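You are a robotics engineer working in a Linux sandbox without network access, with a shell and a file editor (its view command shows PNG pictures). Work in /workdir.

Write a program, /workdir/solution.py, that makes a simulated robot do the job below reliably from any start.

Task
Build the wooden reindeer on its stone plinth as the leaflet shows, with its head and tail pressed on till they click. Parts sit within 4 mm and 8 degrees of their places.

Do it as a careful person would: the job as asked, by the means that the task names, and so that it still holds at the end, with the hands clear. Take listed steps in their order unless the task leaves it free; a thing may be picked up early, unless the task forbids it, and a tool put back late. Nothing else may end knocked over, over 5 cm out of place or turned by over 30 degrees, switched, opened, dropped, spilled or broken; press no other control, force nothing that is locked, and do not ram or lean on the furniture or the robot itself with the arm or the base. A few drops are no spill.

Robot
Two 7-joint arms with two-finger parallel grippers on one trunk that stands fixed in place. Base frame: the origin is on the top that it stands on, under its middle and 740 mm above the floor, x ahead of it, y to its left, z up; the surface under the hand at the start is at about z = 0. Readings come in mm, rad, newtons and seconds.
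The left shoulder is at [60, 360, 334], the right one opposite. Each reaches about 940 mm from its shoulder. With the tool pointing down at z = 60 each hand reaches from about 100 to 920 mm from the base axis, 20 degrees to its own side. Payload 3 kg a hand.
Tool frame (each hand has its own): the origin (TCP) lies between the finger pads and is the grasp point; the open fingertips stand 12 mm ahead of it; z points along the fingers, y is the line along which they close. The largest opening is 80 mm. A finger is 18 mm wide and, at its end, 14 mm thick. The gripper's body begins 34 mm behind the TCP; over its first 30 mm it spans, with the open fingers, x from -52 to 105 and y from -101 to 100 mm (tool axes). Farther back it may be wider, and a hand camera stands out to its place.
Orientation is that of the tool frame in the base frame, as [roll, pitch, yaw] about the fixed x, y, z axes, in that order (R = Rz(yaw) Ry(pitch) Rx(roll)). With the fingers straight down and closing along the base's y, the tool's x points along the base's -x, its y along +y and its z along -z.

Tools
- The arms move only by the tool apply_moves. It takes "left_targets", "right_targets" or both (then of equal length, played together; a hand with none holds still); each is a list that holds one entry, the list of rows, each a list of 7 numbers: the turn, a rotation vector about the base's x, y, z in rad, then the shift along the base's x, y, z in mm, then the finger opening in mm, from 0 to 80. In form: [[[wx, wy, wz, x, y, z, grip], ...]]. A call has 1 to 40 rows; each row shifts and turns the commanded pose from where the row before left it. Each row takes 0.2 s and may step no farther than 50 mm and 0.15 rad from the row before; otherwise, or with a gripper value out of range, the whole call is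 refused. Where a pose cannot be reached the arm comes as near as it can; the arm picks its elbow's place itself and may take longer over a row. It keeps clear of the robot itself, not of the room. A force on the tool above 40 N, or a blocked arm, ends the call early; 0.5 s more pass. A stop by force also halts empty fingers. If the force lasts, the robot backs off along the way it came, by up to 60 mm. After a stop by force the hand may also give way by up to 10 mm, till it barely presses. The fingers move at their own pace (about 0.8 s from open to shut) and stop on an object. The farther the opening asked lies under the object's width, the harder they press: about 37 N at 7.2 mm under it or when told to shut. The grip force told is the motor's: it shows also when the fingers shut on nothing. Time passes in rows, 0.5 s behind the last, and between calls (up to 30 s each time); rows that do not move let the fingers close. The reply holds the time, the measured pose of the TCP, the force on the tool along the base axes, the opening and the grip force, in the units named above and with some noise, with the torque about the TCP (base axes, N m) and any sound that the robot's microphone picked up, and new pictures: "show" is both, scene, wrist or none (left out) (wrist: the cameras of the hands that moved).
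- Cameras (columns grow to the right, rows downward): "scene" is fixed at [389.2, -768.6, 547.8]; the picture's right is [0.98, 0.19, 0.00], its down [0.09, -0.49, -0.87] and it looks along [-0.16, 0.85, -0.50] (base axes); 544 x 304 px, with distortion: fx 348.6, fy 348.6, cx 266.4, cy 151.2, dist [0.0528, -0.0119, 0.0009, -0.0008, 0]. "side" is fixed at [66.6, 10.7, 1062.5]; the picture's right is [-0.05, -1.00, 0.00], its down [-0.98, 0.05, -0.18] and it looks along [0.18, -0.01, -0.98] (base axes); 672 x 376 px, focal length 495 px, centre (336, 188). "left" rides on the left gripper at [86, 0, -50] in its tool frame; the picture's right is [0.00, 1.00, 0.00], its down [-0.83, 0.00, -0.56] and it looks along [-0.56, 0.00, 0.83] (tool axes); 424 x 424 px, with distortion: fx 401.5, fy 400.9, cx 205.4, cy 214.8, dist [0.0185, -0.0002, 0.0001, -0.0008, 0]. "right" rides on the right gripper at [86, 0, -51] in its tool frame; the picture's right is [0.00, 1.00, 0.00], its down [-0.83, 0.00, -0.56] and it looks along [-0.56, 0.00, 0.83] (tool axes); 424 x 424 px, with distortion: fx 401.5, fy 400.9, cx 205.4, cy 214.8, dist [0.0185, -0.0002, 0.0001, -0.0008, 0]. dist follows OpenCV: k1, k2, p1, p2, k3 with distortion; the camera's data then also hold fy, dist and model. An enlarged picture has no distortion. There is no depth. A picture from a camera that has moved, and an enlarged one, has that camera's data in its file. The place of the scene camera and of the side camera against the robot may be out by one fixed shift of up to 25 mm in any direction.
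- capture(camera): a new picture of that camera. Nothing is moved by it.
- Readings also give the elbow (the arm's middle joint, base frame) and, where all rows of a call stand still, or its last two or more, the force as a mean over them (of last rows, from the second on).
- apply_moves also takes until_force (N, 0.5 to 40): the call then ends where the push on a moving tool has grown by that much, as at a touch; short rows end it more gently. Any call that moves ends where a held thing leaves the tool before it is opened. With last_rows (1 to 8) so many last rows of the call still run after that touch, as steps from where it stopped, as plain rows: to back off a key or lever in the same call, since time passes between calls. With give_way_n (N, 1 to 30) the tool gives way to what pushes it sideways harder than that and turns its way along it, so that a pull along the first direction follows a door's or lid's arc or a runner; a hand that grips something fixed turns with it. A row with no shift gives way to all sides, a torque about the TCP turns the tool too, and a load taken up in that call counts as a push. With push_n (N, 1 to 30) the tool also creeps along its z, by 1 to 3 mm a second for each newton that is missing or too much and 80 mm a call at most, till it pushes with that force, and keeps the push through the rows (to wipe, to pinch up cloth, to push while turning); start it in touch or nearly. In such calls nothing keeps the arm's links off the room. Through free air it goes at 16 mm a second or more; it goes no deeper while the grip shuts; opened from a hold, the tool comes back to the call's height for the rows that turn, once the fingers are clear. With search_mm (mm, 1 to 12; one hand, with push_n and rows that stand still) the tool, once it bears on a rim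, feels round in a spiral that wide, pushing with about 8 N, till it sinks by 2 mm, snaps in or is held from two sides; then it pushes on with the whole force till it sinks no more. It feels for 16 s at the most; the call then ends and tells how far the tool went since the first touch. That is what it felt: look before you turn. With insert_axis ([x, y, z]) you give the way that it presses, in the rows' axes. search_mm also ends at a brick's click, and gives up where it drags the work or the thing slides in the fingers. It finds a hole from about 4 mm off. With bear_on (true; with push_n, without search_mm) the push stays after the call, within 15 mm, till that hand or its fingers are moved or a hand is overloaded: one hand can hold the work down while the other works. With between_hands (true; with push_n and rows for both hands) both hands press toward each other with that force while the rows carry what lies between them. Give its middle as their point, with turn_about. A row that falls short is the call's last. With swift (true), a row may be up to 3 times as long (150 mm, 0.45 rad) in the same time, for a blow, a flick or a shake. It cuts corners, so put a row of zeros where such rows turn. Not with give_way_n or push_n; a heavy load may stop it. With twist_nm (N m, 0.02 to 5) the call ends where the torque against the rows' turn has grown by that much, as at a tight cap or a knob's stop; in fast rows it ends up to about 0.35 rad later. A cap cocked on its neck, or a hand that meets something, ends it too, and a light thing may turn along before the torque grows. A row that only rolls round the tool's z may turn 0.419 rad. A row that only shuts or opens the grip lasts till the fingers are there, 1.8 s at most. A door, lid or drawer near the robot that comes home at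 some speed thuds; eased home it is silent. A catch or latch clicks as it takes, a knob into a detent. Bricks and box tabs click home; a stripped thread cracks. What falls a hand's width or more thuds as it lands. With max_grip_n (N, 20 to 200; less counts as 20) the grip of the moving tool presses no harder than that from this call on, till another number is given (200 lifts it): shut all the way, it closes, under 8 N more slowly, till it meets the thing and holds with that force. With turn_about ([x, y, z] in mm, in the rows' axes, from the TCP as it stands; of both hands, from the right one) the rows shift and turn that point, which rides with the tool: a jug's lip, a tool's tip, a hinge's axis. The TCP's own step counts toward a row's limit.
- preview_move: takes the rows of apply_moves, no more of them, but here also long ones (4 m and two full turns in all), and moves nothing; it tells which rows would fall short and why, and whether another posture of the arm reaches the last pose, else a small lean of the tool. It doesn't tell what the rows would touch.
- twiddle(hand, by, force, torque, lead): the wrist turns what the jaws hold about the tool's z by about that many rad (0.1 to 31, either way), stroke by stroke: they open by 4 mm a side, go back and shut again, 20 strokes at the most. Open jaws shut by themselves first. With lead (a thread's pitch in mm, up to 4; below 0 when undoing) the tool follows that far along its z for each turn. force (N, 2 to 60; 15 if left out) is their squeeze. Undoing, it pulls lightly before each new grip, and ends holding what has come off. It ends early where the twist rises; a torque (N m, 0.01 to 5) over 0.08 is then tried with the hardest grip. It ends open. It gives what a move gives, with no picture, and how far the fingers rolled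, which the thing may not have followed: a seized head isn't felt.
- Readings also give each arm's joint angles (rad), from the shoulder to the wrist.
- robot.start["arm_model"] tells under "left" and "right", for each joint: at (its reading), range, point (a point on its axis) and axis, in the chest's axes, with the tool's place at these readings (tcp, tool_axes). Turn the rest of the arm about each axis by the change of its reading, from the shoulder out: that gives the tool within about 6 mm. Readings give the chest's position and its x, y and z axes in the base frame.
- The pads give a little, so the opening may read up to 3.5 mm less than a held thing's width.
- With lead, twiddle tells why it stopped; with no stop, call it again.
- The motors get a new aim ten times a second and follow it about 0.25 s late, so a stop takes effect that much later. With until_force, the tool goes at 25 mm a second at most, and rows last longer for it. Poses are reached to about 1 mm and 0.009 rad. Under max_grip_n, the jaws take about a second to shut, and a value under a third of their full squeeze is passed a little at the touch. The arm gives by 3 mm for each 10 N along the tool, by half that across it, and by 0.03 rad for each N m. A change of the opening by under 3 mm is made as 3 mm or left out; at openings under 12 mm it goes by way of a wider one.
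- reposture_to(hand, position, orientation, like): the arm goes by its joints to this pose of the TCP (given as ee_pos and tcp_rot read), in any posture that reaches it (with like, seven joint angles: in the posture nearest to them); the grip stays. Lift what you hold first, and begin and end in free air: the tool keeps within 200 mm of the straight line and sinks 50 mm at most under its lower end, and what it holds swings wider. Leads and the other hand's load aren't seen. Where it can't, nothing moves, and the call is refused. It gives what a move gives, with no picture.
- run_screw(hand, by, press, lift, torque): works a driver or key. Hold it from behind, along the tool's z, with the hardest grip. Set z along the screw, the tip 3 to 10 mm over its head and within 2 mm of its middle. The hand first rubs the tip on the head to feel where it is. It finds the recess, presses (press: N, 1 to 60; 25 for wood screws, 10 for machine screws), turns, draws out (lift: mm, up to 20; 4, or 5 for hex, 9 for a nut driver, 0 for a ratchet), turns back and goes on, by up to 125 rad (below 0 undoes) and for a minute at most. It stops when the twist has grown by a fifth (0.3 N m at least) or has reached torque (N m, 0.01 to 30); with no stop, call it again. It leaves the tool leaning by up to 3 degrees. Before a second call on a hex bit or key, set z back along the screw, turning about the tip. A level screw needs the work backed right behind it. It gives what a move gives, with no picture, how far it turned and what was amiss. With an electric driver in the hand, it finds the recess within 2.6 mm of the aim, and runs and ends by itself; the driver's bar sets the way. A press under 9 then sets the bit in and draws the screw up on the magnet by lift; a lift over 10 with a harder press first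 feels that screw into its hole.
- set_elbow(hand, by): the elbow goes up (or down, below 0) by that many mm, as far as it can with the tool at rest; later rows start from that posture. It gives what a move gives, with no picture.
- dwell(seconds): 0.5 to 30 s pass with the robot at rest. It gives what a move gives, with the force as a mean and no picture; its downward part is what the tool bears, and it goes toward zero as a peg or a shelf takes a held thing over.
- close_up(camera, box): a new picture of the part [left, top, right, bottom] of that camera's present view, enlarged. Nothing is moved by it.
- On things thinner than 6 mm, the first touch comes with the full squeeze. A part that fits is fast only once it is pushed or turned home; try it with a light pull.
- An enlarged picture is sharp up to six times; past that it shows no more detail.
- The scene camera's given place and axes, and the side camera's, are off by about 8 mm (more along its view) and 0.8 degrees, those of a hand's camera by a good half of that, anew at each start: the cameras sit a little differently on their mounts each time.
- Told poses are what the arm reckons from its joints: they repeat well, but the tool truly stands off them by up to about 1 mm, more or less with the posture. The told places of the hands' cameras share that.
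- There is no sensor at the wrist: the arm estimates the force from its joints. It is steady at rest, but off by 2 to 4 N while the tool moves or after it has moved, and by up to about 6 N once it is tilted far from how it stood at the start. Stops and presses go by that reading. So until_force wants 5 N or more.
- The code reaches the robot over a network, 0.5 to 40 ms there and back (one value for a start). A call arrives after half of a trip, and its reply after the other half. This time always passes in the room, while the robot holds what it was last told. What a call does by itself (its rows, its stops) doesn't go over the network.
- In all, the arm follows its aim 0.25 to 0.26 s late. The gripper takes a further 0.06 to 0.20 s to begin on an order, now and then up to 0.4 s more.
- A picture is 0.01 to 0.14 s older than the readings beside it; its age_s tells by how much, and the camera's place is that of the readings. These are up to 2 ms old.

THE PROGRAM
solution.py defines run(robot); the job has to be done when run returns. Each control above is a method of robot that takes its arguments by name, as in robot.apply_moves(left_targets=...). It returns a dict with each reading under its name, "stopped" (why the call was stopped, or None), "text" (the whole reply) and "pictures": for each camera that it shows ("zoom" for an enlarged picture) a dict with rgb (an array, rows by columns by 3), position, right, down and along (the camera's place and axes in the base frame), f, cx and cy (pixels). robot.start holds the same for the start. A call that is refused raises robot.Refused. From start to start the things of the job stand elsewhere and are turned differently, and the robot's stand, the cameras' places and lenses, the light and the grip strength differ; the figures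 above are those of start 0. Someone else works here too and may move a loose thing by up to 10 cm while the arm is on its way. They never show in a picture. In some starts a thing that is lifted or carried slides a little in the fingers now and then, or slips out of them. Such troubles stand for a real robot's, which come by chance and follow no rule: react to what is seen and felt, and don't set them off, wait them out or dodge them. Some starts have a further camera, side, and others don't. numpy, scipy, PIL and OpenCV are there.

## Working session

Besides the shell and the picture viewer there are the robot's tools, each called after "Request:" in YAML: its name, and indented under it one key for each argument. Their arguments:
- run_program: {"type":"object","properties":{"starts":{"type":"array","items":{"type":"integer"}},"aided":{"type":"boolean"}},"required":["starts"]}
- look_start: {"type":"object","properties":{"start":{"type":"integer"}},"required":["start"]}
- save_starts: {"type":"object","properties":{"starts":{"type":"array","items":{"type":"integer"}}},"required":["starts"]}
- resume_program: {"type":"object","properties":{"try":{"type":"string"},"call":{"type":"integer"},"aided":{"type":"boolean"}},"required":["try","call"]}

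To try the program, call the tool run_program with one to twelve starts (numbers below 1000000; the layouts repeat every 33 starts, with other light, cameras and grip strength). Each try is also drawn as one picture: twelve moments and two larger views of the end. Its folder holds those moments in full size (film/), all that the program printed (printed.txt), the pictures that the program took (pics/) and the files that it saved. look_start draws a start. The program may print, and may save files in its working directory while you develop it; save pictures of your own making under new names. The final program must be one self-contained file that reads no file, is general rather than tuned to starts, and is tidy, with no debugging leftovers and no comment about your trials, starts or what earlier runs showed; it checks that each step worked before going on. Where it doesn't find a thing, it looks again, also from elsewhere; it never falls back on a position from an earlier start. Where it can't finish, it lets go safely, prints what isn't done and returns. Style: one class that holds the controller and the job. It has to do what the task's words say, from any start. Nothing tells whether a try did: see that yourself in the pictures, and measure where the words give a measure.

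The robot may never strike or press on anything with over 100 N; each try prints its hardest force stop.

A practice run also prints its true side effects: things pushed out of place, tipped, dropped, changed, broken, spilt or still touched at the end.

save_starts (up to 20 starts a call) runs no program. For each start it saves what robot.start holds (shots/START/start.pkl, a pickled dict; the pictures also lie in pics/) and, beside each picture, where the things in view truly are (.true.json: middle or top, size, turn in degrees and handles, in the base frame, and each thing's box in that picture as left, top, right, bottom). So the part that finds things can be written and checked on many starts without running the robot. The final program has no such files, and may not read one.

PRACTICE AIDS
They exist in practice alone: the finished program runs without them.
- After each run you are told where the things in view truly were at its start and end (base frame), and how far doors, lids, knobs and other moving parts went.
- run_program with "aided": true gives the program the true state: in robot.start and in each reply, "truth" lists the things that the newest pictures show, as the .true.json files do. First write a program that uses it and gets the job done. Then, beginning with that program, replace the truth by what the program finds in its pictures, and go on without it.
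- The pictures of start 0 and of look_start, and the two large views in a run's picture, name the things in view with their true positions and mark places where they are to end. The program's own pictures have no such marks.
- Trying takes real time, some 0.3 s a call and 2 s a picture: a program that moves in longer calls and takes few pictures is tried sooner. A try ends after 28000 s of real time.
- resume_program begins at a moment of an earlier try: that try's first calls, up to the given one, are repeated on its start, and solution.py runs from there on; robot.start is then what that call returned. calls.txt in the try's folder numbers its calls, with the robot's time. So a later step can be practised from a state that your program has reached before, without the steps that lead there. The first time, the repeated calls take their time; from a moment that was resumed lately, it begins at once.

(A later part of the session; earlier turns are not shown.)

```bash
cd /workdir; cat dev/d_job.py | head -700
```

```text
    def blinds(self, things):
        return [(thing.model, thing.pose, -0.2) for thing in things]

    # ------------------------------------------------------------ getting to know the table

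    def rise(self):
        """Lift both hands clear of whatever stands on the table, and park them."""
        for hand in HANDS:
            x, y, z = self.tool(hand)[:3, 3]
            self.move(hand, frame([min(x, 500), np.clip(y, -500, 400), max(z, 400)], self.tool(hand)[:3, :3]), 40)
            self.park(hand)

    def overview(self, again):
        """Pictures of the whole table from above; from other places when it is looked over again."""
        views = []
        for hand, side in zip(HANDS, (1, -1)):
            for place in ((230, 430), (440, 380), (460, 100), (190, 130)):
                target = np.r_[np.multiply(place, [1, side]) + again * self.random.uniform(-90, 90, 2), 0]
                if self.look(hand, target, 76 if again else 90, [500]):
                    views.append(self.snap(hand))
            self.park(hand)
        return views

    def on_table(self, place):
        """Whether a place lies on the table's top, outside the robot's feet and the camera post."""
        feet = [np.linalg.norm(place[:2] - arm.points[0, :2] + [10, 0]) for arm in self.arms.values()]
        return (-70 < place[0] < self.bounds.far - 5 and self.bounds.right < place[1] < self.bounds.left - 5
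                and min(feet) > 96 and np.linalg.norm(place[:2]) > 55)

    def doubt(self, thing):
        """How much less a find counts for lying along a wall's foot, or where a closer look has found nothing."""
        x, y, _ = middle(thing)
        return 0.15 * (x > self.bounds.far - 20 or y > self.bounds.left - 20) + 0.08 * sum(
            decoy.kind == thing.kind and np.linalg.norm(middle(decoy) - middle(thing)) < 25 for decoy in self.decoys)

    def find_parts(self, views, wanted, known):
        """The wanted parts (a list of kinds), as far as views show them in places that known things don't fill."""
        backs, found = [thing for thing in self.built if thing.kind == "body"], []
        for tone in sorted({PARTS[kind].tone for kind in wanted}):
            places = [(place, FLOORS) for place in spots(views, tone, self.tints, 30) if self.on_table(place)]
            for body in backs if tone != "wood" else ():
                top = carry(body.pose, [0, 0, 40])[2]
                places += [(place, (top,)) for place in spots(views, tone, self.tints, top + 8)
                           if box_distance(np.r_[place, top], *boxes_of(body)[0][:2]) < 10]
            found += filter(None, [identify(views, kind, place, 26, self.tints, known, 3, floors)
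                                   for place, floors in places for kind in sorted(set(wanted)) if PARTS[kind].tone == tone])
        wanted, parts = list(wanted), []
        for thing in found:
            thing.score -= self.doubt(thing)
        for thing in sorted(found, key=lambda thing: -thing.score):
            if thing.kind in wanted and thing.score > 0.25 and not any(overlap(thing, other) for other in [*parts, *known]):
                wanted.remove(thing.kind)
                parts.append(thing)
        return sorted(parts, key=lambda thing: -thing.pose[2, 2])

    def survey(self):
        """Find the plinth, the edges of the table and the boards, calibrate the cameras, and find the parts."""
        for again in (False, True, True):
            views = self.overview(again)
            self.tints = {hand: table_tint([view for view in views if view.hand == hand]) for hand in HANDS}
            plinth = find_plinth(views, self.tints)
            if plinth:
                self.bounds = find_room(views, self.tints)
                self.sheet, self.built = make_thing("sheet", self.bounds.sheet), [plinth]
                if self.calibrate(plinth):
                    break
        else:
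            raise RuntimeError("the plinth was not found")
        for view in views:
            view.pose = view.told @ self.mounts[view.hand]
            view.blinds += self.blinds([self.sheet])
        plan = grid((370, 0), (380, 750), 4, BOARD_TOP)
        image = mosaic(views, plan, "board", self.tints)[0]
        for score, pose in (find_slab(image, plan, "board") for _ in range(2)):
            if score > 0.45:
                self.boards.append(fitted(views, make_thing("board", pose, LEVEL), (5, 3, 2, 1)))
        self.loose = self.find_parts(views, ORDER, self.built)
        if sum(thing.score > 0.48 for thing in self.loose) < len(ORDER):
            self.search()

    def calibrate(self, plinth):
        """Fit the places of both hand cameras to pictures of the plinth. False if they don't agree."""
        views, unseen = [], [slab([0, -900, 0], [900, 900, 110])]
        for hand in HANDS:
            own = []
            for along, reach in ((-50, 250), (50, 390), (40, 250), (-40, 390)):
                if self.look(hand, carry(plinth.pose, [along, 0, 0]), 55, [reach, reach + 40], own, self.blinds([self.sheet]),
                             self.obstacles() + self.robot_obstacles(hand) + unseen):
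                    own.append(self.snap(hand))
            views += own
            self.park(hand)
        plinth.slack = LEVEL
        mounts = {hand: np.eye(4) for hand in HANDS}
        fit(views, [plinth], (9, 7, 5, 3.5, 2.5, 1.5, 1, 0.6, 0.4), mounts=mounts)
        if len(views) < 6 or min(agreement([view], plinth) for view in views) < 0.4:
            return False
        self.mounts = mounts
        return True

    def search(self):
        """Look over the whole table again for the plinth and for all parts that are still to be fitted."""
        views = self.overview(True)
        for view in views:
            view.blinds += self.blinds([self.sheet])
        self.follow_plinth(views)
        found = self.find_parts(views, self.missing(), self.built)
        for old in self.loose:
            missing = sum(thing.kind == old.kind for thing in found + self.built) < ORDER.count(old.kind)
            if missing and not any(overlap(old, new) for new in found):
                found.append(old)
        self.loose = found

    def follow_plinth(self, views):
        """If views show that the plinth has been moved, move all that is built along with it."""
        found, old = find_plinth(views, self.tints), self.built[0].pose
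        if found:
            pose = fitted(views, make_thing("plinth", found.pose, LEVEL), (4, 2.5, 1.5, 1)).pose
            motion = min(pose @ FLIPPED, key=lambda twin: angle(twin[:3, 0], old[:3, 0])) @ inverse(old)
            corners = carry(old, found.model.corners)
            if np.abs(carry(motion, corners) - corners).max() > 2.5:
                for thing in self.built:
                    thing.pose = motion @ thing.pose

    def handiest(self, point, reach):
        """Both hands, first the one whose shoulder is more nearly at this reach from a point."""
        return sorted(HANDS, key=lambda hand: abs(np.linalg.norm((point - self.arms[hand].points[0])[:2]) - reach))

    def views_of(self, hand, points, elevation, reach, span, blinds=()):
        """Two pictures of points from different sides, as far as a hand's camera gets there."""
        views = []
        for _ in range(2):
            if self.look(hand, points, elevation, [reach, reach + 60], views, self.blinds([*blinds, self.sheet])):
                views.append(self.snap(hand, np.mean(points, 0), span))
        return views

    def inspect(self, thing, look_round=True):
        """Measure a loose part from close by. If it isn't there, look for it nearby. False if it is gone."""
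        hand = self.handiest(middle(thing), 330)[0]
        self.make_way(hand)
        others = without(self.loose + self.built, thing)
        points = middle(thing) + 0.3 * thing.model.radius * CORNERS
        views = self.views_of(hand, points, 58, 250, 3.2 * thing.model.radius + 30, others)
        floors = FLOORS if lowest(thing) < 50 else lowest(thing) + np.array([0, 12])
        for rests, tries in ((None, 6), (TUMBLED, 24)) if len(views) == 2 else ():
            found = identify(views, thing.kind, middle(thing), 18, self.tints, others, tries, floors, rests)
            if found and found.score > 0.52 and not any(overlap(found, other) for other in others):
                thing.pose = refined(views, found)
                for board in self.boards:
                    board.pose = fitted(views, make_thing("board", board.pose, TRIM), (3, 2, 1.2, 0.7)).pose
                return True
        if look_round:
            for found in self.find_parts(self.views_of(hand, points, 76, 400, 600, others), [thing.kind], others):
                thing.pose = found.pose
                return self.inspect(thing, False)
        return False

    def locate(self, kind):
        """The last listed loose part of this kind, freshly measured; or None after a new search of the table."""
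        for thing in [thing for thing in self.loose if thing.kind == kind][-1:]:
            if self.inspect(thing):
                return thing
            self.loose = without(self.loose, thing)
            self.decoys.append(thing)
        self.search()
        return None

    # ------------------------------------------------------------ planning

    def parent(self, kind, things):
        return next(thing for thing in things if thing.kind == PARTS[kind].parent)

    def seats(self, kind):
        """The poses that a part of this kind may still take."""
        seats = self.offset @ self.parent(kind, self.built).pose @ PARTS[kind].seats
        taken = [thing.pose[:3, 3] for thing in self.built if thing.kind == kind]
        return np.array([seat for seat in seats if all(np.linalg.norm(seat[:3, 3] - place) > 8 for place in taken)])

    def choice(self, kind, seats):
        """The seats to be tried first: for a leg the farther one, for the body that with more room round the head."""
        if kind == "leg":
            return seats[[seats[:, 0, 3].argmax()]]
        if kind != "body":
            return seats
        heads = carry(seats, [43, 0, 130])
        room = distance(heads[:, None], 0.0, self.obstacles(*self.built, *self.loose)[1:], 170)
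        shoulders = np.array([arm.points[0] for arm in self.arms.values()])
        reach = np.linalg.norm(heads[:, None, :2] - shoulders[:, :2], axis=2)
        return seats[[np.argmax(room - 0.5 * np.maximum(0, 400 - reach).sum(1) - 0.05 * reach[:, 1])]]

    def free_spots(self, thing):
        """A few roomy spots on the table for a part, if possible far from everything tall."""
        places = np.array([(x, y, 10.0) for x in range(150, 640, 20)
                           for y in range(int(self.bounds.right) + 110, int(self.bounds.left) - 80, 20)])
        room, headroom = (distance(places[:, None] + height * Z, 0.0, self.obstacles(thing)[1:] + self.feet(), 180)
                          for height in (0, 130))
        merit = np.minimum(room, headroom - 50) - np.linalg.norm(places[:, :2] - [350, 0], axis=1) / 50
        merit[room < thing.model.radius + 12] = -np.inf
        spots, least = [], merit.max() - 50
        while len(spots) < 4 and merit.max() > least:
            spots.append(places[merit.argmax()] * [1, 1, 0])
            merit[np.linalg.norm(places - spots[-1], axis=1) < 110] = -np.inf
        return np.reshape(spots, (-1, 3))

    def edge_spots(self, thing):
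        """A few free spots for a part along the boards' edges, where a hand can come at it from lower down."""
        ways = turn(Z, [0, 90, 180, 270])
        inset, outside = ([[x, y, 0] for y in (-55, 55)] for x in (132 - thing.model.radius, 220))
        places, hands = (np.reshape([carry(board.pose, points @ ways) for board in self.boards], (-1, 1, 3))
                         for points in (inset, outside))
        obstacles = self.obstacles(thing, *self.boards)[1:] + self.feet()
        room = np.minimum(distance(places, thing.model.radius, obstacles, 80), distance(hands + 30 * Z, 50.0, obstacles, 80))
        return places[[k for k in np.argsort(-room)[:4] if room[k] > 25], 0]

    def free_rests(self, thing, downs):
        """Poses in which a part could lie on free spots, with one of these sides down."""
        spots = np.vstack([self.free_spots(thing), self.edge_spots(thing)])
        poses = resting(thing.model, [(down, 0, range(0, 360, 45)) for down in downs])
        return (frame(spots[:, None]) @ poses).reshape(-1, 4, 4)

    def strain(self, thing, tools, rises):
        """By hand and grasp: the arm's effort, and its postures drawn back, at the part, and risen with it."""
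        effort, joints = np.zeros((2, len(tools))), np.zeros((2, len(tools), 3, 7))
        for k, hand in enumerate(HANDS if len(tools) else ()):
            joints[k], effort[k] = self.postures(
                hand, course(tools, rises), self.obstacles(thing) + self.robot_obstacles(hand, PARKED),
                seeds=int(np.clip(3000 / len(tools), 6, 40)))
        for hand, miss in self.misses:
            effort[HANDS.index(hand), (np.abs(tools - miss)[:, :3] < [0.4, 0.4, 0.4, 20]).all((1, 2))] += 7
        return effort, joints

    def efforts(self, thing, poses, rises, costs, onward, most):
        """Grasp costs with the arms' effort added, by hand, direction, offset and pose; and the arms' postures.

        Postures are sought only for so many grasps as promise most with their onward costs.
        """
        holds, bound = grasps(thing.kind)[0], costs + onward[..., None]
        order = np.argsort(bound.min(1), axis=None)[:min(most, np.isfinite(bound.min(1)).sum())]
        way, pose = np.unravel_index(order, bound[:, 0].shape)
        effort = np.full((2,) + bound[:, 0].shape, np.inf)
        joints = np.zeros(effort.shape + (3, 7))
        effort[:, way, pose], joints[:, way, pose] = self.strain(
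            thing, poses[pose] @ holds[way, bound[way, :, pose].argmin(1)], rises[pose])
        return costs + effort[:, :, None], joints

    def plan(self, thing, goals, detour, tight):
        """The best hand, grasp and postures to take a part to one of these goals, or None.

        With a detour the part may instead be laid down where it can be taken in a better way.
        A tight plan leaves less room round the hand.
        """
        kind, twins = thing.kind, PARTS[thing.kind].twins
        holds, widths, own = grasps(kind)
        starts, ends = upright_twin(thing) @ twins, (goals[:, None] @ twins).reshape(-1, 4, 4)
        top = max(carry(other.pose, other.model.corners)[:, 2].max() for other in self.built)
        heights = np.maximum(top + 22 - carry(ends, thing.model.corners)[..., 2].min(1), PARTS[kind].depth + 40)
        fixed, margin, most = self.obstacles(thing) + self.feet(7 * tight), 3.5 if tight else 6, 1400 if detour else 400
        picks = grasp_costs(kind, starts, fixed, margin, 60) + own[..., None]
        places, place_joints = self.efforts(
            thing, ends, heights, grasp_costs(kind, ends, fixed, 4, 45), own if detour else picks.min(2), most)
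< truncated lines 261-420 >
... carry(grip, thing.model.centre)) * [1, 1, 0] + np.outer(heights, Z), axes)
        tools = shifted(tools, self.free_spots(thing)[:, None, None]).reshape(-1, 4, 4)
        self.make_way(hand)
        room = self.hand_room(hand, tools, self.obstacles()[1:] + self.feet())
        costs = np.where(room > 12, np.resize(costs, len(tools)), np.inf)
        if self.holding(hand) and self.go_to_best(hand, shifted(tools, LIFT * Z), costs, sink=LIFT):
            self.lay_down(hand)

    def clear_hand(self, hand):
        """Empty a hand after a step went wrong. A part that has left it is expected below it."""
        if self.load[hand] and self.holding(hand):
            self.move(hand, shifted(self.aim[hand], 40 * Z), 6)
            self.put_away(hand)
        if self.load[hand] and not self.holding(hand):
            self.loose.append(fallen(self.held(hand)))
            self.load[hand] = None
            self.move(hand, shifted(self.aim[hand], 30 * Z), 10)

    # ------------------------------------------------------------ fitting a part

    def goal_of(self, kind, plan):
        """The free seat next to the planned one, turned as the plan has it."""
        return min(self.seats(kind) @ plan.twin,
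                   key=lambda goal: np.linalg.norm(twist_between(goal, plan.goal) * [100, 100, 100, 1, 1, 1]))

    def carry_over(self, hand, goal, plan):
        """Carry the held part to where it hovers over a goal. False if it doesn't get there."""
        tool = goal @ inverse(self.load[hand].grip)
        self.make_way(hand)
        joints, cost = self.postures(hand, course(tool[None], [plan.height]), self.obstacles() + self.robot_obstacles(hand),
                                     12, plan.place_joints[0])
        if np.isfinite(cost[0]) and self.travel(hand, joints[0, 2], shifted(tool, plan.height * Z)):
            plan.place_joints = joints[0]
            if self.holding(hand) and self.in_reach(hand, tool):
                return True
        if self.holding(hand):
            self.misses.append((hand, tool))
        return False

    def watch(self, hand, plan, earlier=()):
        """Bring the other hand's camera to where it sees the held part meet its seat."""
        thing = self.held(hand)
        part, goal = PARTS[thing.kind], self.goal_of(thing.kind, plan)
        hover = shifted(goal, (part.depth + 9) * Z)
        entries = carry(goal @ inverse(plan.twin), part.tips) + (part.depth + 1) * Z
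        points = np.vstack([entries + offset for offset in (4 * X, -4 * X, 4 * Y, -4 * Y, 6 * Z)])
        blinds = self.blinds(self.built + self.loose + [self.sheet]) + [
            (thing.model, hover, -0.2), (hand_shape(round(self.gap(hand)), True), hover @ inverse(self.load[hand].grip), 3)]
        obstacles = self.obstacles() + self.robot_obstacles(OTHER[hand], np.vstack([self.joints(hand), plan.place_joints]))
        return self.look(OTHER[hand], points, 25, [200, 260, 330, 420], earlier, blinds, obstacles, self.tool(hand)[:3, 1])

    def stands_still(self, camera):
        """Whether a camera sees what is built where it was. If not, it looks for the plinth from above."""
        view, things = self.snap(camera), [copy.copy(thing) for thing in self.built]
        fit([view], [], (3, 2, 1.2, 0.7), things)
        if max(agreement([view], thing, without(things, thing)) for thing in things) > 0.55:
            return True
        self.follow_plinth(self.views_of(camera, [middle(self.built[0])], 62, 430, 900))
        return False

    def close_view(self, camera, thing, goal):
        """A picture that spans a part and its seat."""
        points = np.vstack([carry(pose, thing.model.corners) for pose in (thing.pose, goal)])
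        return self.snap(camera, (points.min(0) + points.max(0)) / 2, np.linalg.norm(np.ptp(points, axis=0)) + 25)

    def note_parent(self, thing):
        """Take over where a fit of a part has found what that part goes onto."""
        self.offset = self.parent(thing.kind, thing.joined).pose @ inverse(self.parent(thing.kind, self.built).pose)

    def measure(self, hand, views, slack, least):
        """Fit the held part and what it goes onto to views. Returns how well the part matches, or 0 if less than asked."""
        thing = self.held(hand)
        thing.slack = slack
        best = best_fit(views, [moved(thing, slip) for slip in (SLIPS if slack is HELD else SLIPS[:1])], self.built)
        if best.match < least:
            return 0
        self.note_parent(best)
        self.load[hand].grip = inverse(self.tool(hand)) @ best.pose
        return best.match

    def align(self, hand, plan, height):
        """Hold the part over its seat, at a height above where they meet. False if the arm doesn't get there."""
        kind, grip = self.held(hand).kind, self.load[hand].grip
        tip = carry(grip @ inverse(plan.twin), np.mean(PARTS[kind].tips, 0))
        goal = shifted(self.goal_of(kind, plan), (PARTS[kind].depth + height) * Z)
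        return self.settle(hand, goal @ inverse(grip), tip, 0.3 if height < 5 else 1.5) and self.holding(hand)

    def both_views(self, hand, plan):
        """Pictures of the held part and its seat: the other hand's, and the holding hand's."""
        thing = self.held(hand)
        return [self.close_view(camera, thing, self.goal_of(thing.kind, plan)) for camera in (OTHER[hand], hand)]

    def line_up(self, hand, plan, least):
        """Bring the held part to just above its seat, by the pictures of both hands. False if it isn't seen well."""
        if not self.align(hand, plan, 26):
            return False
        views = self.both_views(hand, plan)
        if self.measure(hand, views, HELD, least):
            self.align(hand, plan, 9)
            views = self.both_views(hand, plan)
        if self.holding(hand) and self.watch(hand, plan, views[:1]):
            views.append(self.close_view(OTHER[hand], self.held(hand), self.goal_of(self.held(hand).kind, plan)))
        match = self.holding(hand) and self.measure(hand, views, HELD, least)
        return bool(match and self.align(hand, plan, 2) and self.measure(hand, self.both_views(hand, plan), FIRM, match - 0.14)
                    and self.align(hand, plan, 1.2))

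    def shortfall(self, hand, plan):
        """How far the held part stands above its seat."""
        thing = self.held(hand)
        return thing.pose[2, 3] - self.goal_of(thing.kind, plan)[2, 3]

    def press(self, hand, length):
        """Push down in short steps till something clicks, the push is firm or a length is used up; then ease off."""
        rest, floor = self.force(hand)[2], self.tool(hand)[2, 3] - length
        for _ in range(20):
            push = self.force(hand)[2] - rest
            if self.clicked or push > 31 or self.tool(hand)[2, 3] < floor or self.lower(hand, 2, max(5, 36 - push), 1):
                break
        self.move(hand, self.tool(hand))

    def slide_home(self, hand, plan, feel):
        """Slide the lined-up part onto its seat; if it bears on the rim, maybe feel for the way in. True if it is in."""
        part = PARTS[self.held(hand).kind]
        self.lower(hand, part.depth + 5, 7, 1)
        if feel and self.holding(hand) and self.shortfall(hand, plan) > part.depth - 3:
            self.move(hand, self.aim[hand], still=2, push_n=9, search_mm=3, insert_axis=[0, 0, -1])
            self.aim[hand] = self.tool(hand)
        if not self.holding(hand) or self.shortfall(hand, plan) > part.depth - 3:
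            return False
        if part.clicks:
            self.press(hand, self.shortfall(hand, plan) + 4)
        elif self.shortfall(hand, plan) > 1.5:
            self.lower(hand, self.shortfall(hand, plan) + 5, 14, 0.7)
        return part.clicks or self.shortfall(hand, plan) < 3

    def insert(self, hand, plan):
        """Carry the held part over its seat, line it up and slide it home. False if that didn't work."""
        kind, self.clicked = self.held(hand).kind, False
        for _ in range(2):
            if not (self.carry_over(hand, self.goal_of(kind, plan), plan) and self.watch(hand, plan)):
                return False
            if self.stands_still(OTHER[hand]):
                break
        return any(self.holding(hand) and self.line_up(hand, plan, 0.54 - 0.03 * attempt)
                   and self.slide_home(hand, plan, attempt > 0) for attempt in range(4))

    def seen_on_seat(self, kind, seat):
        """The part as the cameras see it on or just above a seat, from where they are or else from elsewhere; or None."""
        starts = on_seat(kind, seat)
        best = best_fit([self.close_view(hand, starts[0], shifted(seat, 10 * Z)) for hand in HANDS], starts, self.built)
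        if best.match < 0.55:
            self.loose.append(starts[0])
            hand = self.handiest(seat[:3, 3], 400)[0]
            self.make_way(hand)
            points = carry(seat, MODELS[kind].corners[::4])
            views = self.views_of(hand, points, 35, 250, 2 * MODELS[kind].radius + 70, self.built)
            best = best_fit(views, starts, self.built)
            self.loose.pop()
        if best.match < 0.5:
            return None
        self.note_parent(best)
        return make_thing(kind, best.pose)

    def touch(self, point, stroke, obstacles):
        """Set a hand's shut fingertips on a point, with room to make a stroke from there. Returns the hand, or None."""
        slants = np.array([-40, -20, 0, 20, 40])
        tips = [[(-slant / 6, y, 12.3) for y in (-11, -7, 7, 11)] for slant in slants]
        tools = (frame(point, downward(range(0, 360, 30), slants))[:, :, None] @ inverse(frame(tips))).reshape(-1, 4, 4)
        for hand in self.handiest(point, 520):
            self.make_way(hand)
            self.jaws(hand, 0)
            room = np.minimum(*(self.hand_room(hand, at, obstacles) for at in (tools, shifted(tools, stroke))))
            lead = point - carry(tools, [0, 0, 12.3])
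            costs = (angle(tools[:, :3, 2], -Z) / 12) ** 2 + 8 / np.maximum(room, 1) \
                + np.linalg.norm(lead - 7 * unit(stroke), axis=1) / 4
            if self.go_to_best(hand, shifted(tools, 30 * Z), np.where(room > 1.5, costs, np.inf), sink=30):
                self.lower(hand, 34, 6, 1.2)
                return hand
        return None

    def thumb(self, thing):
        """Press a part home with the shut fingertips."""
        self.loose.append(thing)
        hand = self.touch(carry(thing.pose, [0, 0, thing.model.corners[:, 2].max()]), -10 * Z, self.obstacles(thing))
        if hand:
            self.press(hand, PARTS[thing.kind].depth + 3)
            self.move(hand, shifted(self.aim[hand], APPROACH * Z), 6)
        self.loose.pop()

    def drag(self, thing):
        """Draw a part that the fingers can't get round toward free room, with the fingertips on its top."""
        points, obstacles = carry(thing.pose, thing.model.skin), self.obstacles(thing) + self.feet()
        top = points[points[:, 2] > points[:, 2].max() - 0.7].mean(0)
        ways = turn(Z, ROUND) @ X
        room = sum(distance(points + length * ways[:, None], 0.0, obstacles[1:], 100) for length in (10, 25, 50))
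        stroke = 30 * ways[room.argmax()]
        hand = self.touch(top, stroke, obstacles)
        if hand:
            self.move(hand, shifted(self.aim[hand], -1.2 * Z))
            self.move(hand, shifted(self.aim[hand], stroke), 2, until_force=14)
            self.move(hand, shifted(self.aim[hand], APPROACH * Z), 6)
            thing.pose = shifted(thing.pose, stroke / 2)

    def confirm(self, released, plan):
        """See that a part that has left the hand sits on its seat, and press it on if it has still to click.

        False if it doesn't sit there; it is then listed as loose.
        """
        kind, part = released.kind, PARTS[released.kind]
        seat = self.goal_of(kind, plan) @ inverse(plan.twin)
        thing = self.seen_on_seat(kind, seat) if np.linalg.norm((released.pose - seat)[:2, 3]) < 40 else None
        if thing is None:
            self.loose.append(fallen(released))
            return False
        seat = self.goal_of(kind, plan) @ inverse(plan.twin)
        error = twist_between(seat, thing.pose)
        turned_by = np.degrees(np.linalg.norm(error[:2] if len(part.twins) > 2 else error[:3]))
        if turned_by < 7 and np.linalg.norm(error[3:5]) < 3:
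            for _ in range(2 * part.clicks):
                if not self.clicked:
                    self.thumb(thing)
                    thing.pose, error[5] = shifted(thing.pose, -error[5] * Z), 0
            if error[5] < 3:
                self.built.append(make_thing(kind, inverse(self.offset) @ seat @ frame(axes=spin(error[2] * Z))))
                return True
        self.loose.append(thing)
        return False

    def lay_aside(self, thing, plan):
        """Take a part to the place on the table that a plan has for it."""
        if self.pick(thing, plan) and self.carry_over(plan.hand, plan.goal, plan):
            self.lay_down(plan.hand)
        self.clear_hand(plan.hand)

    def make_room(self, thing):
        """Help a part that can't be taken to its seat: pinch it and lay it elsewhere, clear its way, or drag it clear."""
        plan = None if pegged(thing) else self.pinch_plan(thing)
        if plan:
            if self.pick(thing, plan):
                self.put_away(plan.hand)
            return self.clear_hand(plan.hand)
        other = self.blocker(thing)
        for downs in (PARTS[other.kind].lays, [-other.pose[2, :3]]) if other and self.inspect(other) else ():
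            plan = self.plan(other, self.free_rests(other, downs), False, False)
            if plan:
                return self.lay_aside(other, plan)
        if not pegged(thing):
            self.drag(thing)

    def fit_part(self, kind):
        """One attempt to bring a part of this kind to its seat, or nearer to it. True if it sits there afterwards."""
        self.offset, thing = np.eye(4), self.locate(kind)
        if thing is None:
            return False
        plan = self.best_plan(thing)
        if plan is None:
            self.make_room(thing)
        elif not plan.final:
            self.lay_aside(thing, plan)
        elif self.pick(thing, plan) and (self.insert(plan.hand, plan) or not self.holding(plan.hand)):
            return self.confirm(self.let_go(plan.hand), plan)
        else:
            self.clear_hand(plan.hand)
        return False

    def attempt(self, kind):
        """Fit a part. If an arm meets something unforeseen, empty the hands and look the table over."""
        try:
            return self.fit_part(kind)
        except InterruptedError as error:
            print(f"Stopped: {error}.")
        for hand in HANDS:
            self.clear_hand(hand)
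        self.search()
        return False

    def missing(self):
        """The kinds of the parts that are still to be fitted."""
        return ORDER[len(self.built[1:]):]

    def build(self):
```

```bash
cd /workdir; sed -n 255,425p dev/d_job.py; echo ......; sed -n 698,730p dev/d_job.py
```

```text
        top = max(carry(other.pose, other.model.corners)[:, 2].max() for other in self.built)
        heights = np.maximum(top + 22 - carry(ends, thing.model.corners)[..., 2].min(1), PARTS[kind].depth + 40)
        fixed, margin, most = self.obstacles(thing) + self.feet(7 * tight), 3.5 if tight else 6, 1400 if detour else 400
        picks = grasp_costs(kind, starts, fixed, margin, 60) + own[..., None]
        places, place_joints = self.efforts(
            thing, ends, heights, grasp_costs(kind, ends, fixed, 4, 45), own if detour else picks.min(2), most)
        rests = self.free_rests(thing, PARTS[kind].lays) if detour else []
        if len(rests):
            rises = np.full(len(rests), LIFT)
            lays, lay_joints = self.efforts(thing, rests, rises, grasp_costs(kind, rests, fixed, 6, 60), own, most)
            onward = places.min(3)
            for _ in range(3):
                via = lays + (lays + (onward + own)[..., None]).min((0, 1, 2)) + 0.5
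                onward = np.minimum(onward, via.min(3))
            ends, heights = np.vstack([ends, rests]), np.r_[heights, rises]
            places, place_joints = np.concatenate([places, via], 3), np.concatenate([place_joints, lay_joints], 2)
        picks, pick_joints = self.efforts(thing, starts, np.full(len(starts), LIFT), picks, places.min((0, 3)), most)
        total = picks.min(3) + places.min(3)
        best = k, way, offset = np.unravel_index(total.argmin(), total.shape)
        if not np.isfinite(total[best]):
            return None
        i, j = picks[best].argmin(), places[best].argmin()
        return Record(cost=total[best], hand=HANDS[k], hold=holds[way, offset], width=widths[way], margin=margin,
                      give=8, lift=LIFT * Z, start=starts[i], pick_joints=pick_joints[k, way, i], final=j < len(ends) - len(rests),
                      twin=twins[j % len(twins)], goal=ends[j], height=heights[j], place_joints=place_joints[k, way, j])

    def best_plan(self, thing):
        """A direct plan if there is a good one; else one with a detour, or with less room for the fingers."""
        seats = self.seats(thing.kind)
        choice, plans = self.choice(thing.kind, seats), []
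        for goals, detour, tight in ((choice, False, False), (choice, True, False), (seats, True, True)):
            plans += filter(None, [self.plan(thing, goals, detour, tight)])
            if any(plan.cost < (16 if detour else 7) for plan in plans):
                break
        return min((plan for plan in plans if plan.cost < 16), key=lambda plan: plan.cost, default=None)

    def pinch_plan(self, thing):
        """The best way to pinch a part just as it lies, so as to lay it down in a better way; or None."""
        found, obstacles = [], self.obstacles(thing) + self.feet(5)
        for axes in downward(HALF_ROUND, SLANTS).reshape(-1, 3, 3):
            tools, widths, costs = pinches(thing, axes)
            order = np.argsort(costs + 99 * (finger_room(tools, widths + 7, obstacles, 1) < 1))[:40]
            for flip in FLIPPED if len(order) else ():
                turned_tools = tools[order] @ flip
                way_out = carry(frame(-np.outer([8, 20, 35], axes[:, 2])) @ thing.pose, thing.model.skin)
                total = costs[order] + crowding(turned_tools, widths[order], obstacles, 3.5, 0) \
                    + layings(thing.kind, inverse(thing.pose) @ turned_tools)[1].min(1) \
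                    + (angle(axes[:, 2], -Z) / 50) ** 2 + distance(way_out, 0.0, obstacles, 0).min() ** 2
                if total.min() < 30:
                    found.append((turned_tools[total.argmin()], widths[order][total.argmin()], total.min()))
        if not found:
            return None
        tools, widths, costs = map(np.array, zip(*found))
        effort, joints = self.strain(thing, tools, np.zeros(len(tools)))
        k, i = np.unravel_index((costs + effort).argmin(), effort.shape)
        return None if np.isinf(effort[k, i]) else Record(
            cost=costs[i] + effort[k, i], hand=HANDS[k], hold=inverse(thing.pose) @ tools[i], width=widths[i], margin=3.5,
            give=widths[i], lift=-APPROACH * tools[i, :3, 2], start=thing.pose, pick_joints=joints[k, i])

    def blocker(self, thing):
        """The loose part that most keeps the fingers from a part, or None."""
        starts, own = upright_twin(thing) @ PARTS[thing.kind].twins, grasps(thing.kind)[2][..., None]
        near = [None] + [other for other in without(self.loose, thing) if np.linalg.norm(middle(other) - middle(thing)) < 220]
        costs = [(grasp_costs(thing.kind, starts, self.obstacles(thing, other) + self.feet(), 6, 60) + own).min() + bool(other)
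                 for other in near]
        return near[int(np.argmin(costs))]

    # ------------------------------------------------------------ taking a part and laying it down

    def settle(self, hand, goal, point=(0, 0, 0), within=0.35):
        """Go to a pose, and make up for what the arm falls short of it at a point (in the tool frame). False if it stays off."""
        shift = goal[:3, 3] - self.tool(hand)[:3, 3]
        if np.linalg.norm(shift) < 3:
            self.move(hand, self.corrected(hand, goal), 8, still=1)
        elif not self.move(hand, goal, 8, still=1, until_force=10 if shift[2] < 0 else 30):
            return False
        for leave in within + 0.06 * np.arange(9):
            error = twist_between(self.tool(hand), goal, point)
            if np.linalg.norm(error[3:5]) < leave and abs(error[5]) < 2 * leave and np.linalg.norm(error[:3]) < 0.014:
                break
            if np.linalg.norm(error[3:]) > 4:
                break
            self.move(hand, nudged(self.aim[hand], 0.8 * error, carry(self.aim[hand], point)), 8, still=1)
        return np.linalg.norm(twist_between(self.tool(hand), goal, point)[3:5]) < within + 1

    def corrected(self, hand, goal):
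        """The aim that brings the tool to a goal if the arm stays as far off its aim as it is now."""
        return goal @ inverse(self.tool(hand)) @ self.aim[hand]

    def lower(self, hand, length, force, step):
        """Go down till the push has grown by a force. True if it has."""
        count = int(np.ceil(length / (30 * step)))
        return any(not self.move(hand, shifted(self.aim[hand], -length / count * Z), step, until_force=force)
                   for _ in range(count))

    def held(self, hand):
        """The held part, where the hand's reading puts it."""
        load, tool = self.load[hand], self.tool(hand)
        load.thing.pose, load.thing.slack, load.thing.slack_axes = tool @ load.grip, HELD, tool[:3, :3]
        load.thing.pivot = carry(inverse(load.grip), [0, 0, 3])
        return load.thing

    def reach_for(self, thing, plan):
        """Bring the open fingers round a part. False if it isn't where it was, or if they don't get there."""
        hand, others = plan.hand, without(self.loose + self.built, thing)
        thing.pose = plan.start
        self.make_way(hand)
        self.jaws(hand, plan.width + 2 * plan.margin)
        if self.travel(hand, plan.pick_joints[0], backed(thing.pose @ plan.hold, APPROACH)):
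            view = self.snap(hand, middle(thing), 2.6 * thing.model.radius + 20)
            seen = fitted([view], make_thing(thing.kind, thing.pose, KNOWN), (2.5, 1.5, 1, 0.6, 0.4), others=others)
            if seen.match < 0.42:
                return False
            thing.pose = seen.pose
            grasp = thing.pose @ plan.hold
            if self.in_reach(hand, grasp, shifted(grasp, plan.lift / 2)):
                if self.move(hand, backed(grasp, 4), 6, until_force=9):
                    self.settle(hand, backed(grasp, 3), within=0.6)
                    self.move(hand, self.corrected(hand, grasp), 1, until_force=7)
                if np.linalg.norm(twist_between(grasp, self.tool(hand))[3:]) < 2.8:
                    return True
                self.move(hand, backed(grasp, APPROACH), 6)
                self.misses += itertools.product(HANDS, grasp @ FLIPPED)
                return False
        self.misses.append((hand, plan.start @ plan.hold))
        return False

    def pick(self, thing, plan):
        """Take a part and lift it. False if it isn't in the hand afterwards."""
        hand = plan.hand
        if not self.reach_for(thing, plan):
            return False
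        self.jaws(hand, 0)
        self.loose = without(self.loose, thing)
        self.load[hand] = Record(thing=thing, opening=plan.width + 8, grip=inverse(plan.hold))
        if not (self.holding(hand) and -plan.give < self.gap(hand) - plan.width < 4):
            self.misses.append((hand, plan.start @ plan.hold))
            self.loose.append(self.let_go(hand))
            return False
        for share, step in ((0.27, 3), (0.73, 10)):
            if self.holding(hand):
                self.move(hand, shifted(self.aim[hand], share * plan.lift), step)
        return self.holding(hand)

    def let_go(self, hand):
        """Open the fingers and draw the hand back along them. Returns the part that they held."""
        thing, opening = self.held(hand), self.load[hand].opening
        self.load[hand] = None
        self.jaws(hand, opening)
        self.move(hand, backed(self.aim[hand], APPROACH), 6)
        return make_thing(thing.kind, thing.pose)

    def lay_down(self, hand):
        """Lower the held part till it touches down or the hand all but touches the table, and let go of it."""
        room = self.hand_room(hand, self.tool(hand)[None], self.obstacles()[:1], 200)[0]
        self.lower(hand, min(lowest(self.held(hand)) + 3, room - 1) - 25, 8, 5)
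        if self.holding(hand):
            self.lower(hand, 25, 6, 1.2)
        self.loose.append(fallen(self.let_go(hand)))

    def put_away(self, hand):
        """Lay the held part on a free spot of the table, on the handiest side that the grip allows."""
        thing, grip = self.held(hand), self.load[hand].grip
        heights, costs = (array[0] for array in layings(thing.kind, inverse(grip)[None]))
        axes = downward(range(0, 360, 30), SLANTS)
        tools = frame(-(axes @ carry(grip, thing.model.centre)) * [1, 1, 0] + np.outer(heights, Z), axes)
        tools = shifted(tools, self.free_spots(thing)[:, None, None]).reshape(-1, 4, 4)
        self.make_way(hand)
        room = self.hand_room(hand, tools, self.obstacles()[1:] + self.feet())
        costs = np.where(room > 12, np.resize(costs, len(tools)), np.inf)
        if self.holding(hand) and self.go_to_best(hand, shifted(tools, LIFT * Z), costs, sink=LIFT):
......
        return ORDER[len(self.built[1:]):]

    def build(self):
        self.rise()
        self.survey()
        for kind in ORDER:
            if not any(self.attempt(kind) for _ in range(ATTEMPTS)):
                raise RuntimeError(f"the {kind} could not be fitted")
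            if PARTS[kind].clicks and not self.clicked:
                print(f"The {kind} was pressed on firmly, but no click was heard.")

    def withdraw(self):
        """Lay down whatever is still held, and take both hands out of the way."""
        for step in (self.clear_hand, self.park):
            for hand in HANDS:
                with contextlib.suppress(InterruptedError, self.robot.Refused):
                    step(hand)


def run(robot):
    builder = ReindeerBuilder(robot)
    try:
        builder.build()
    except Exception as error:
        print(f"Not finished: {error}. Still to be fitted: {', '.join(builder.missing())}.")
    builder.withdraw()
```

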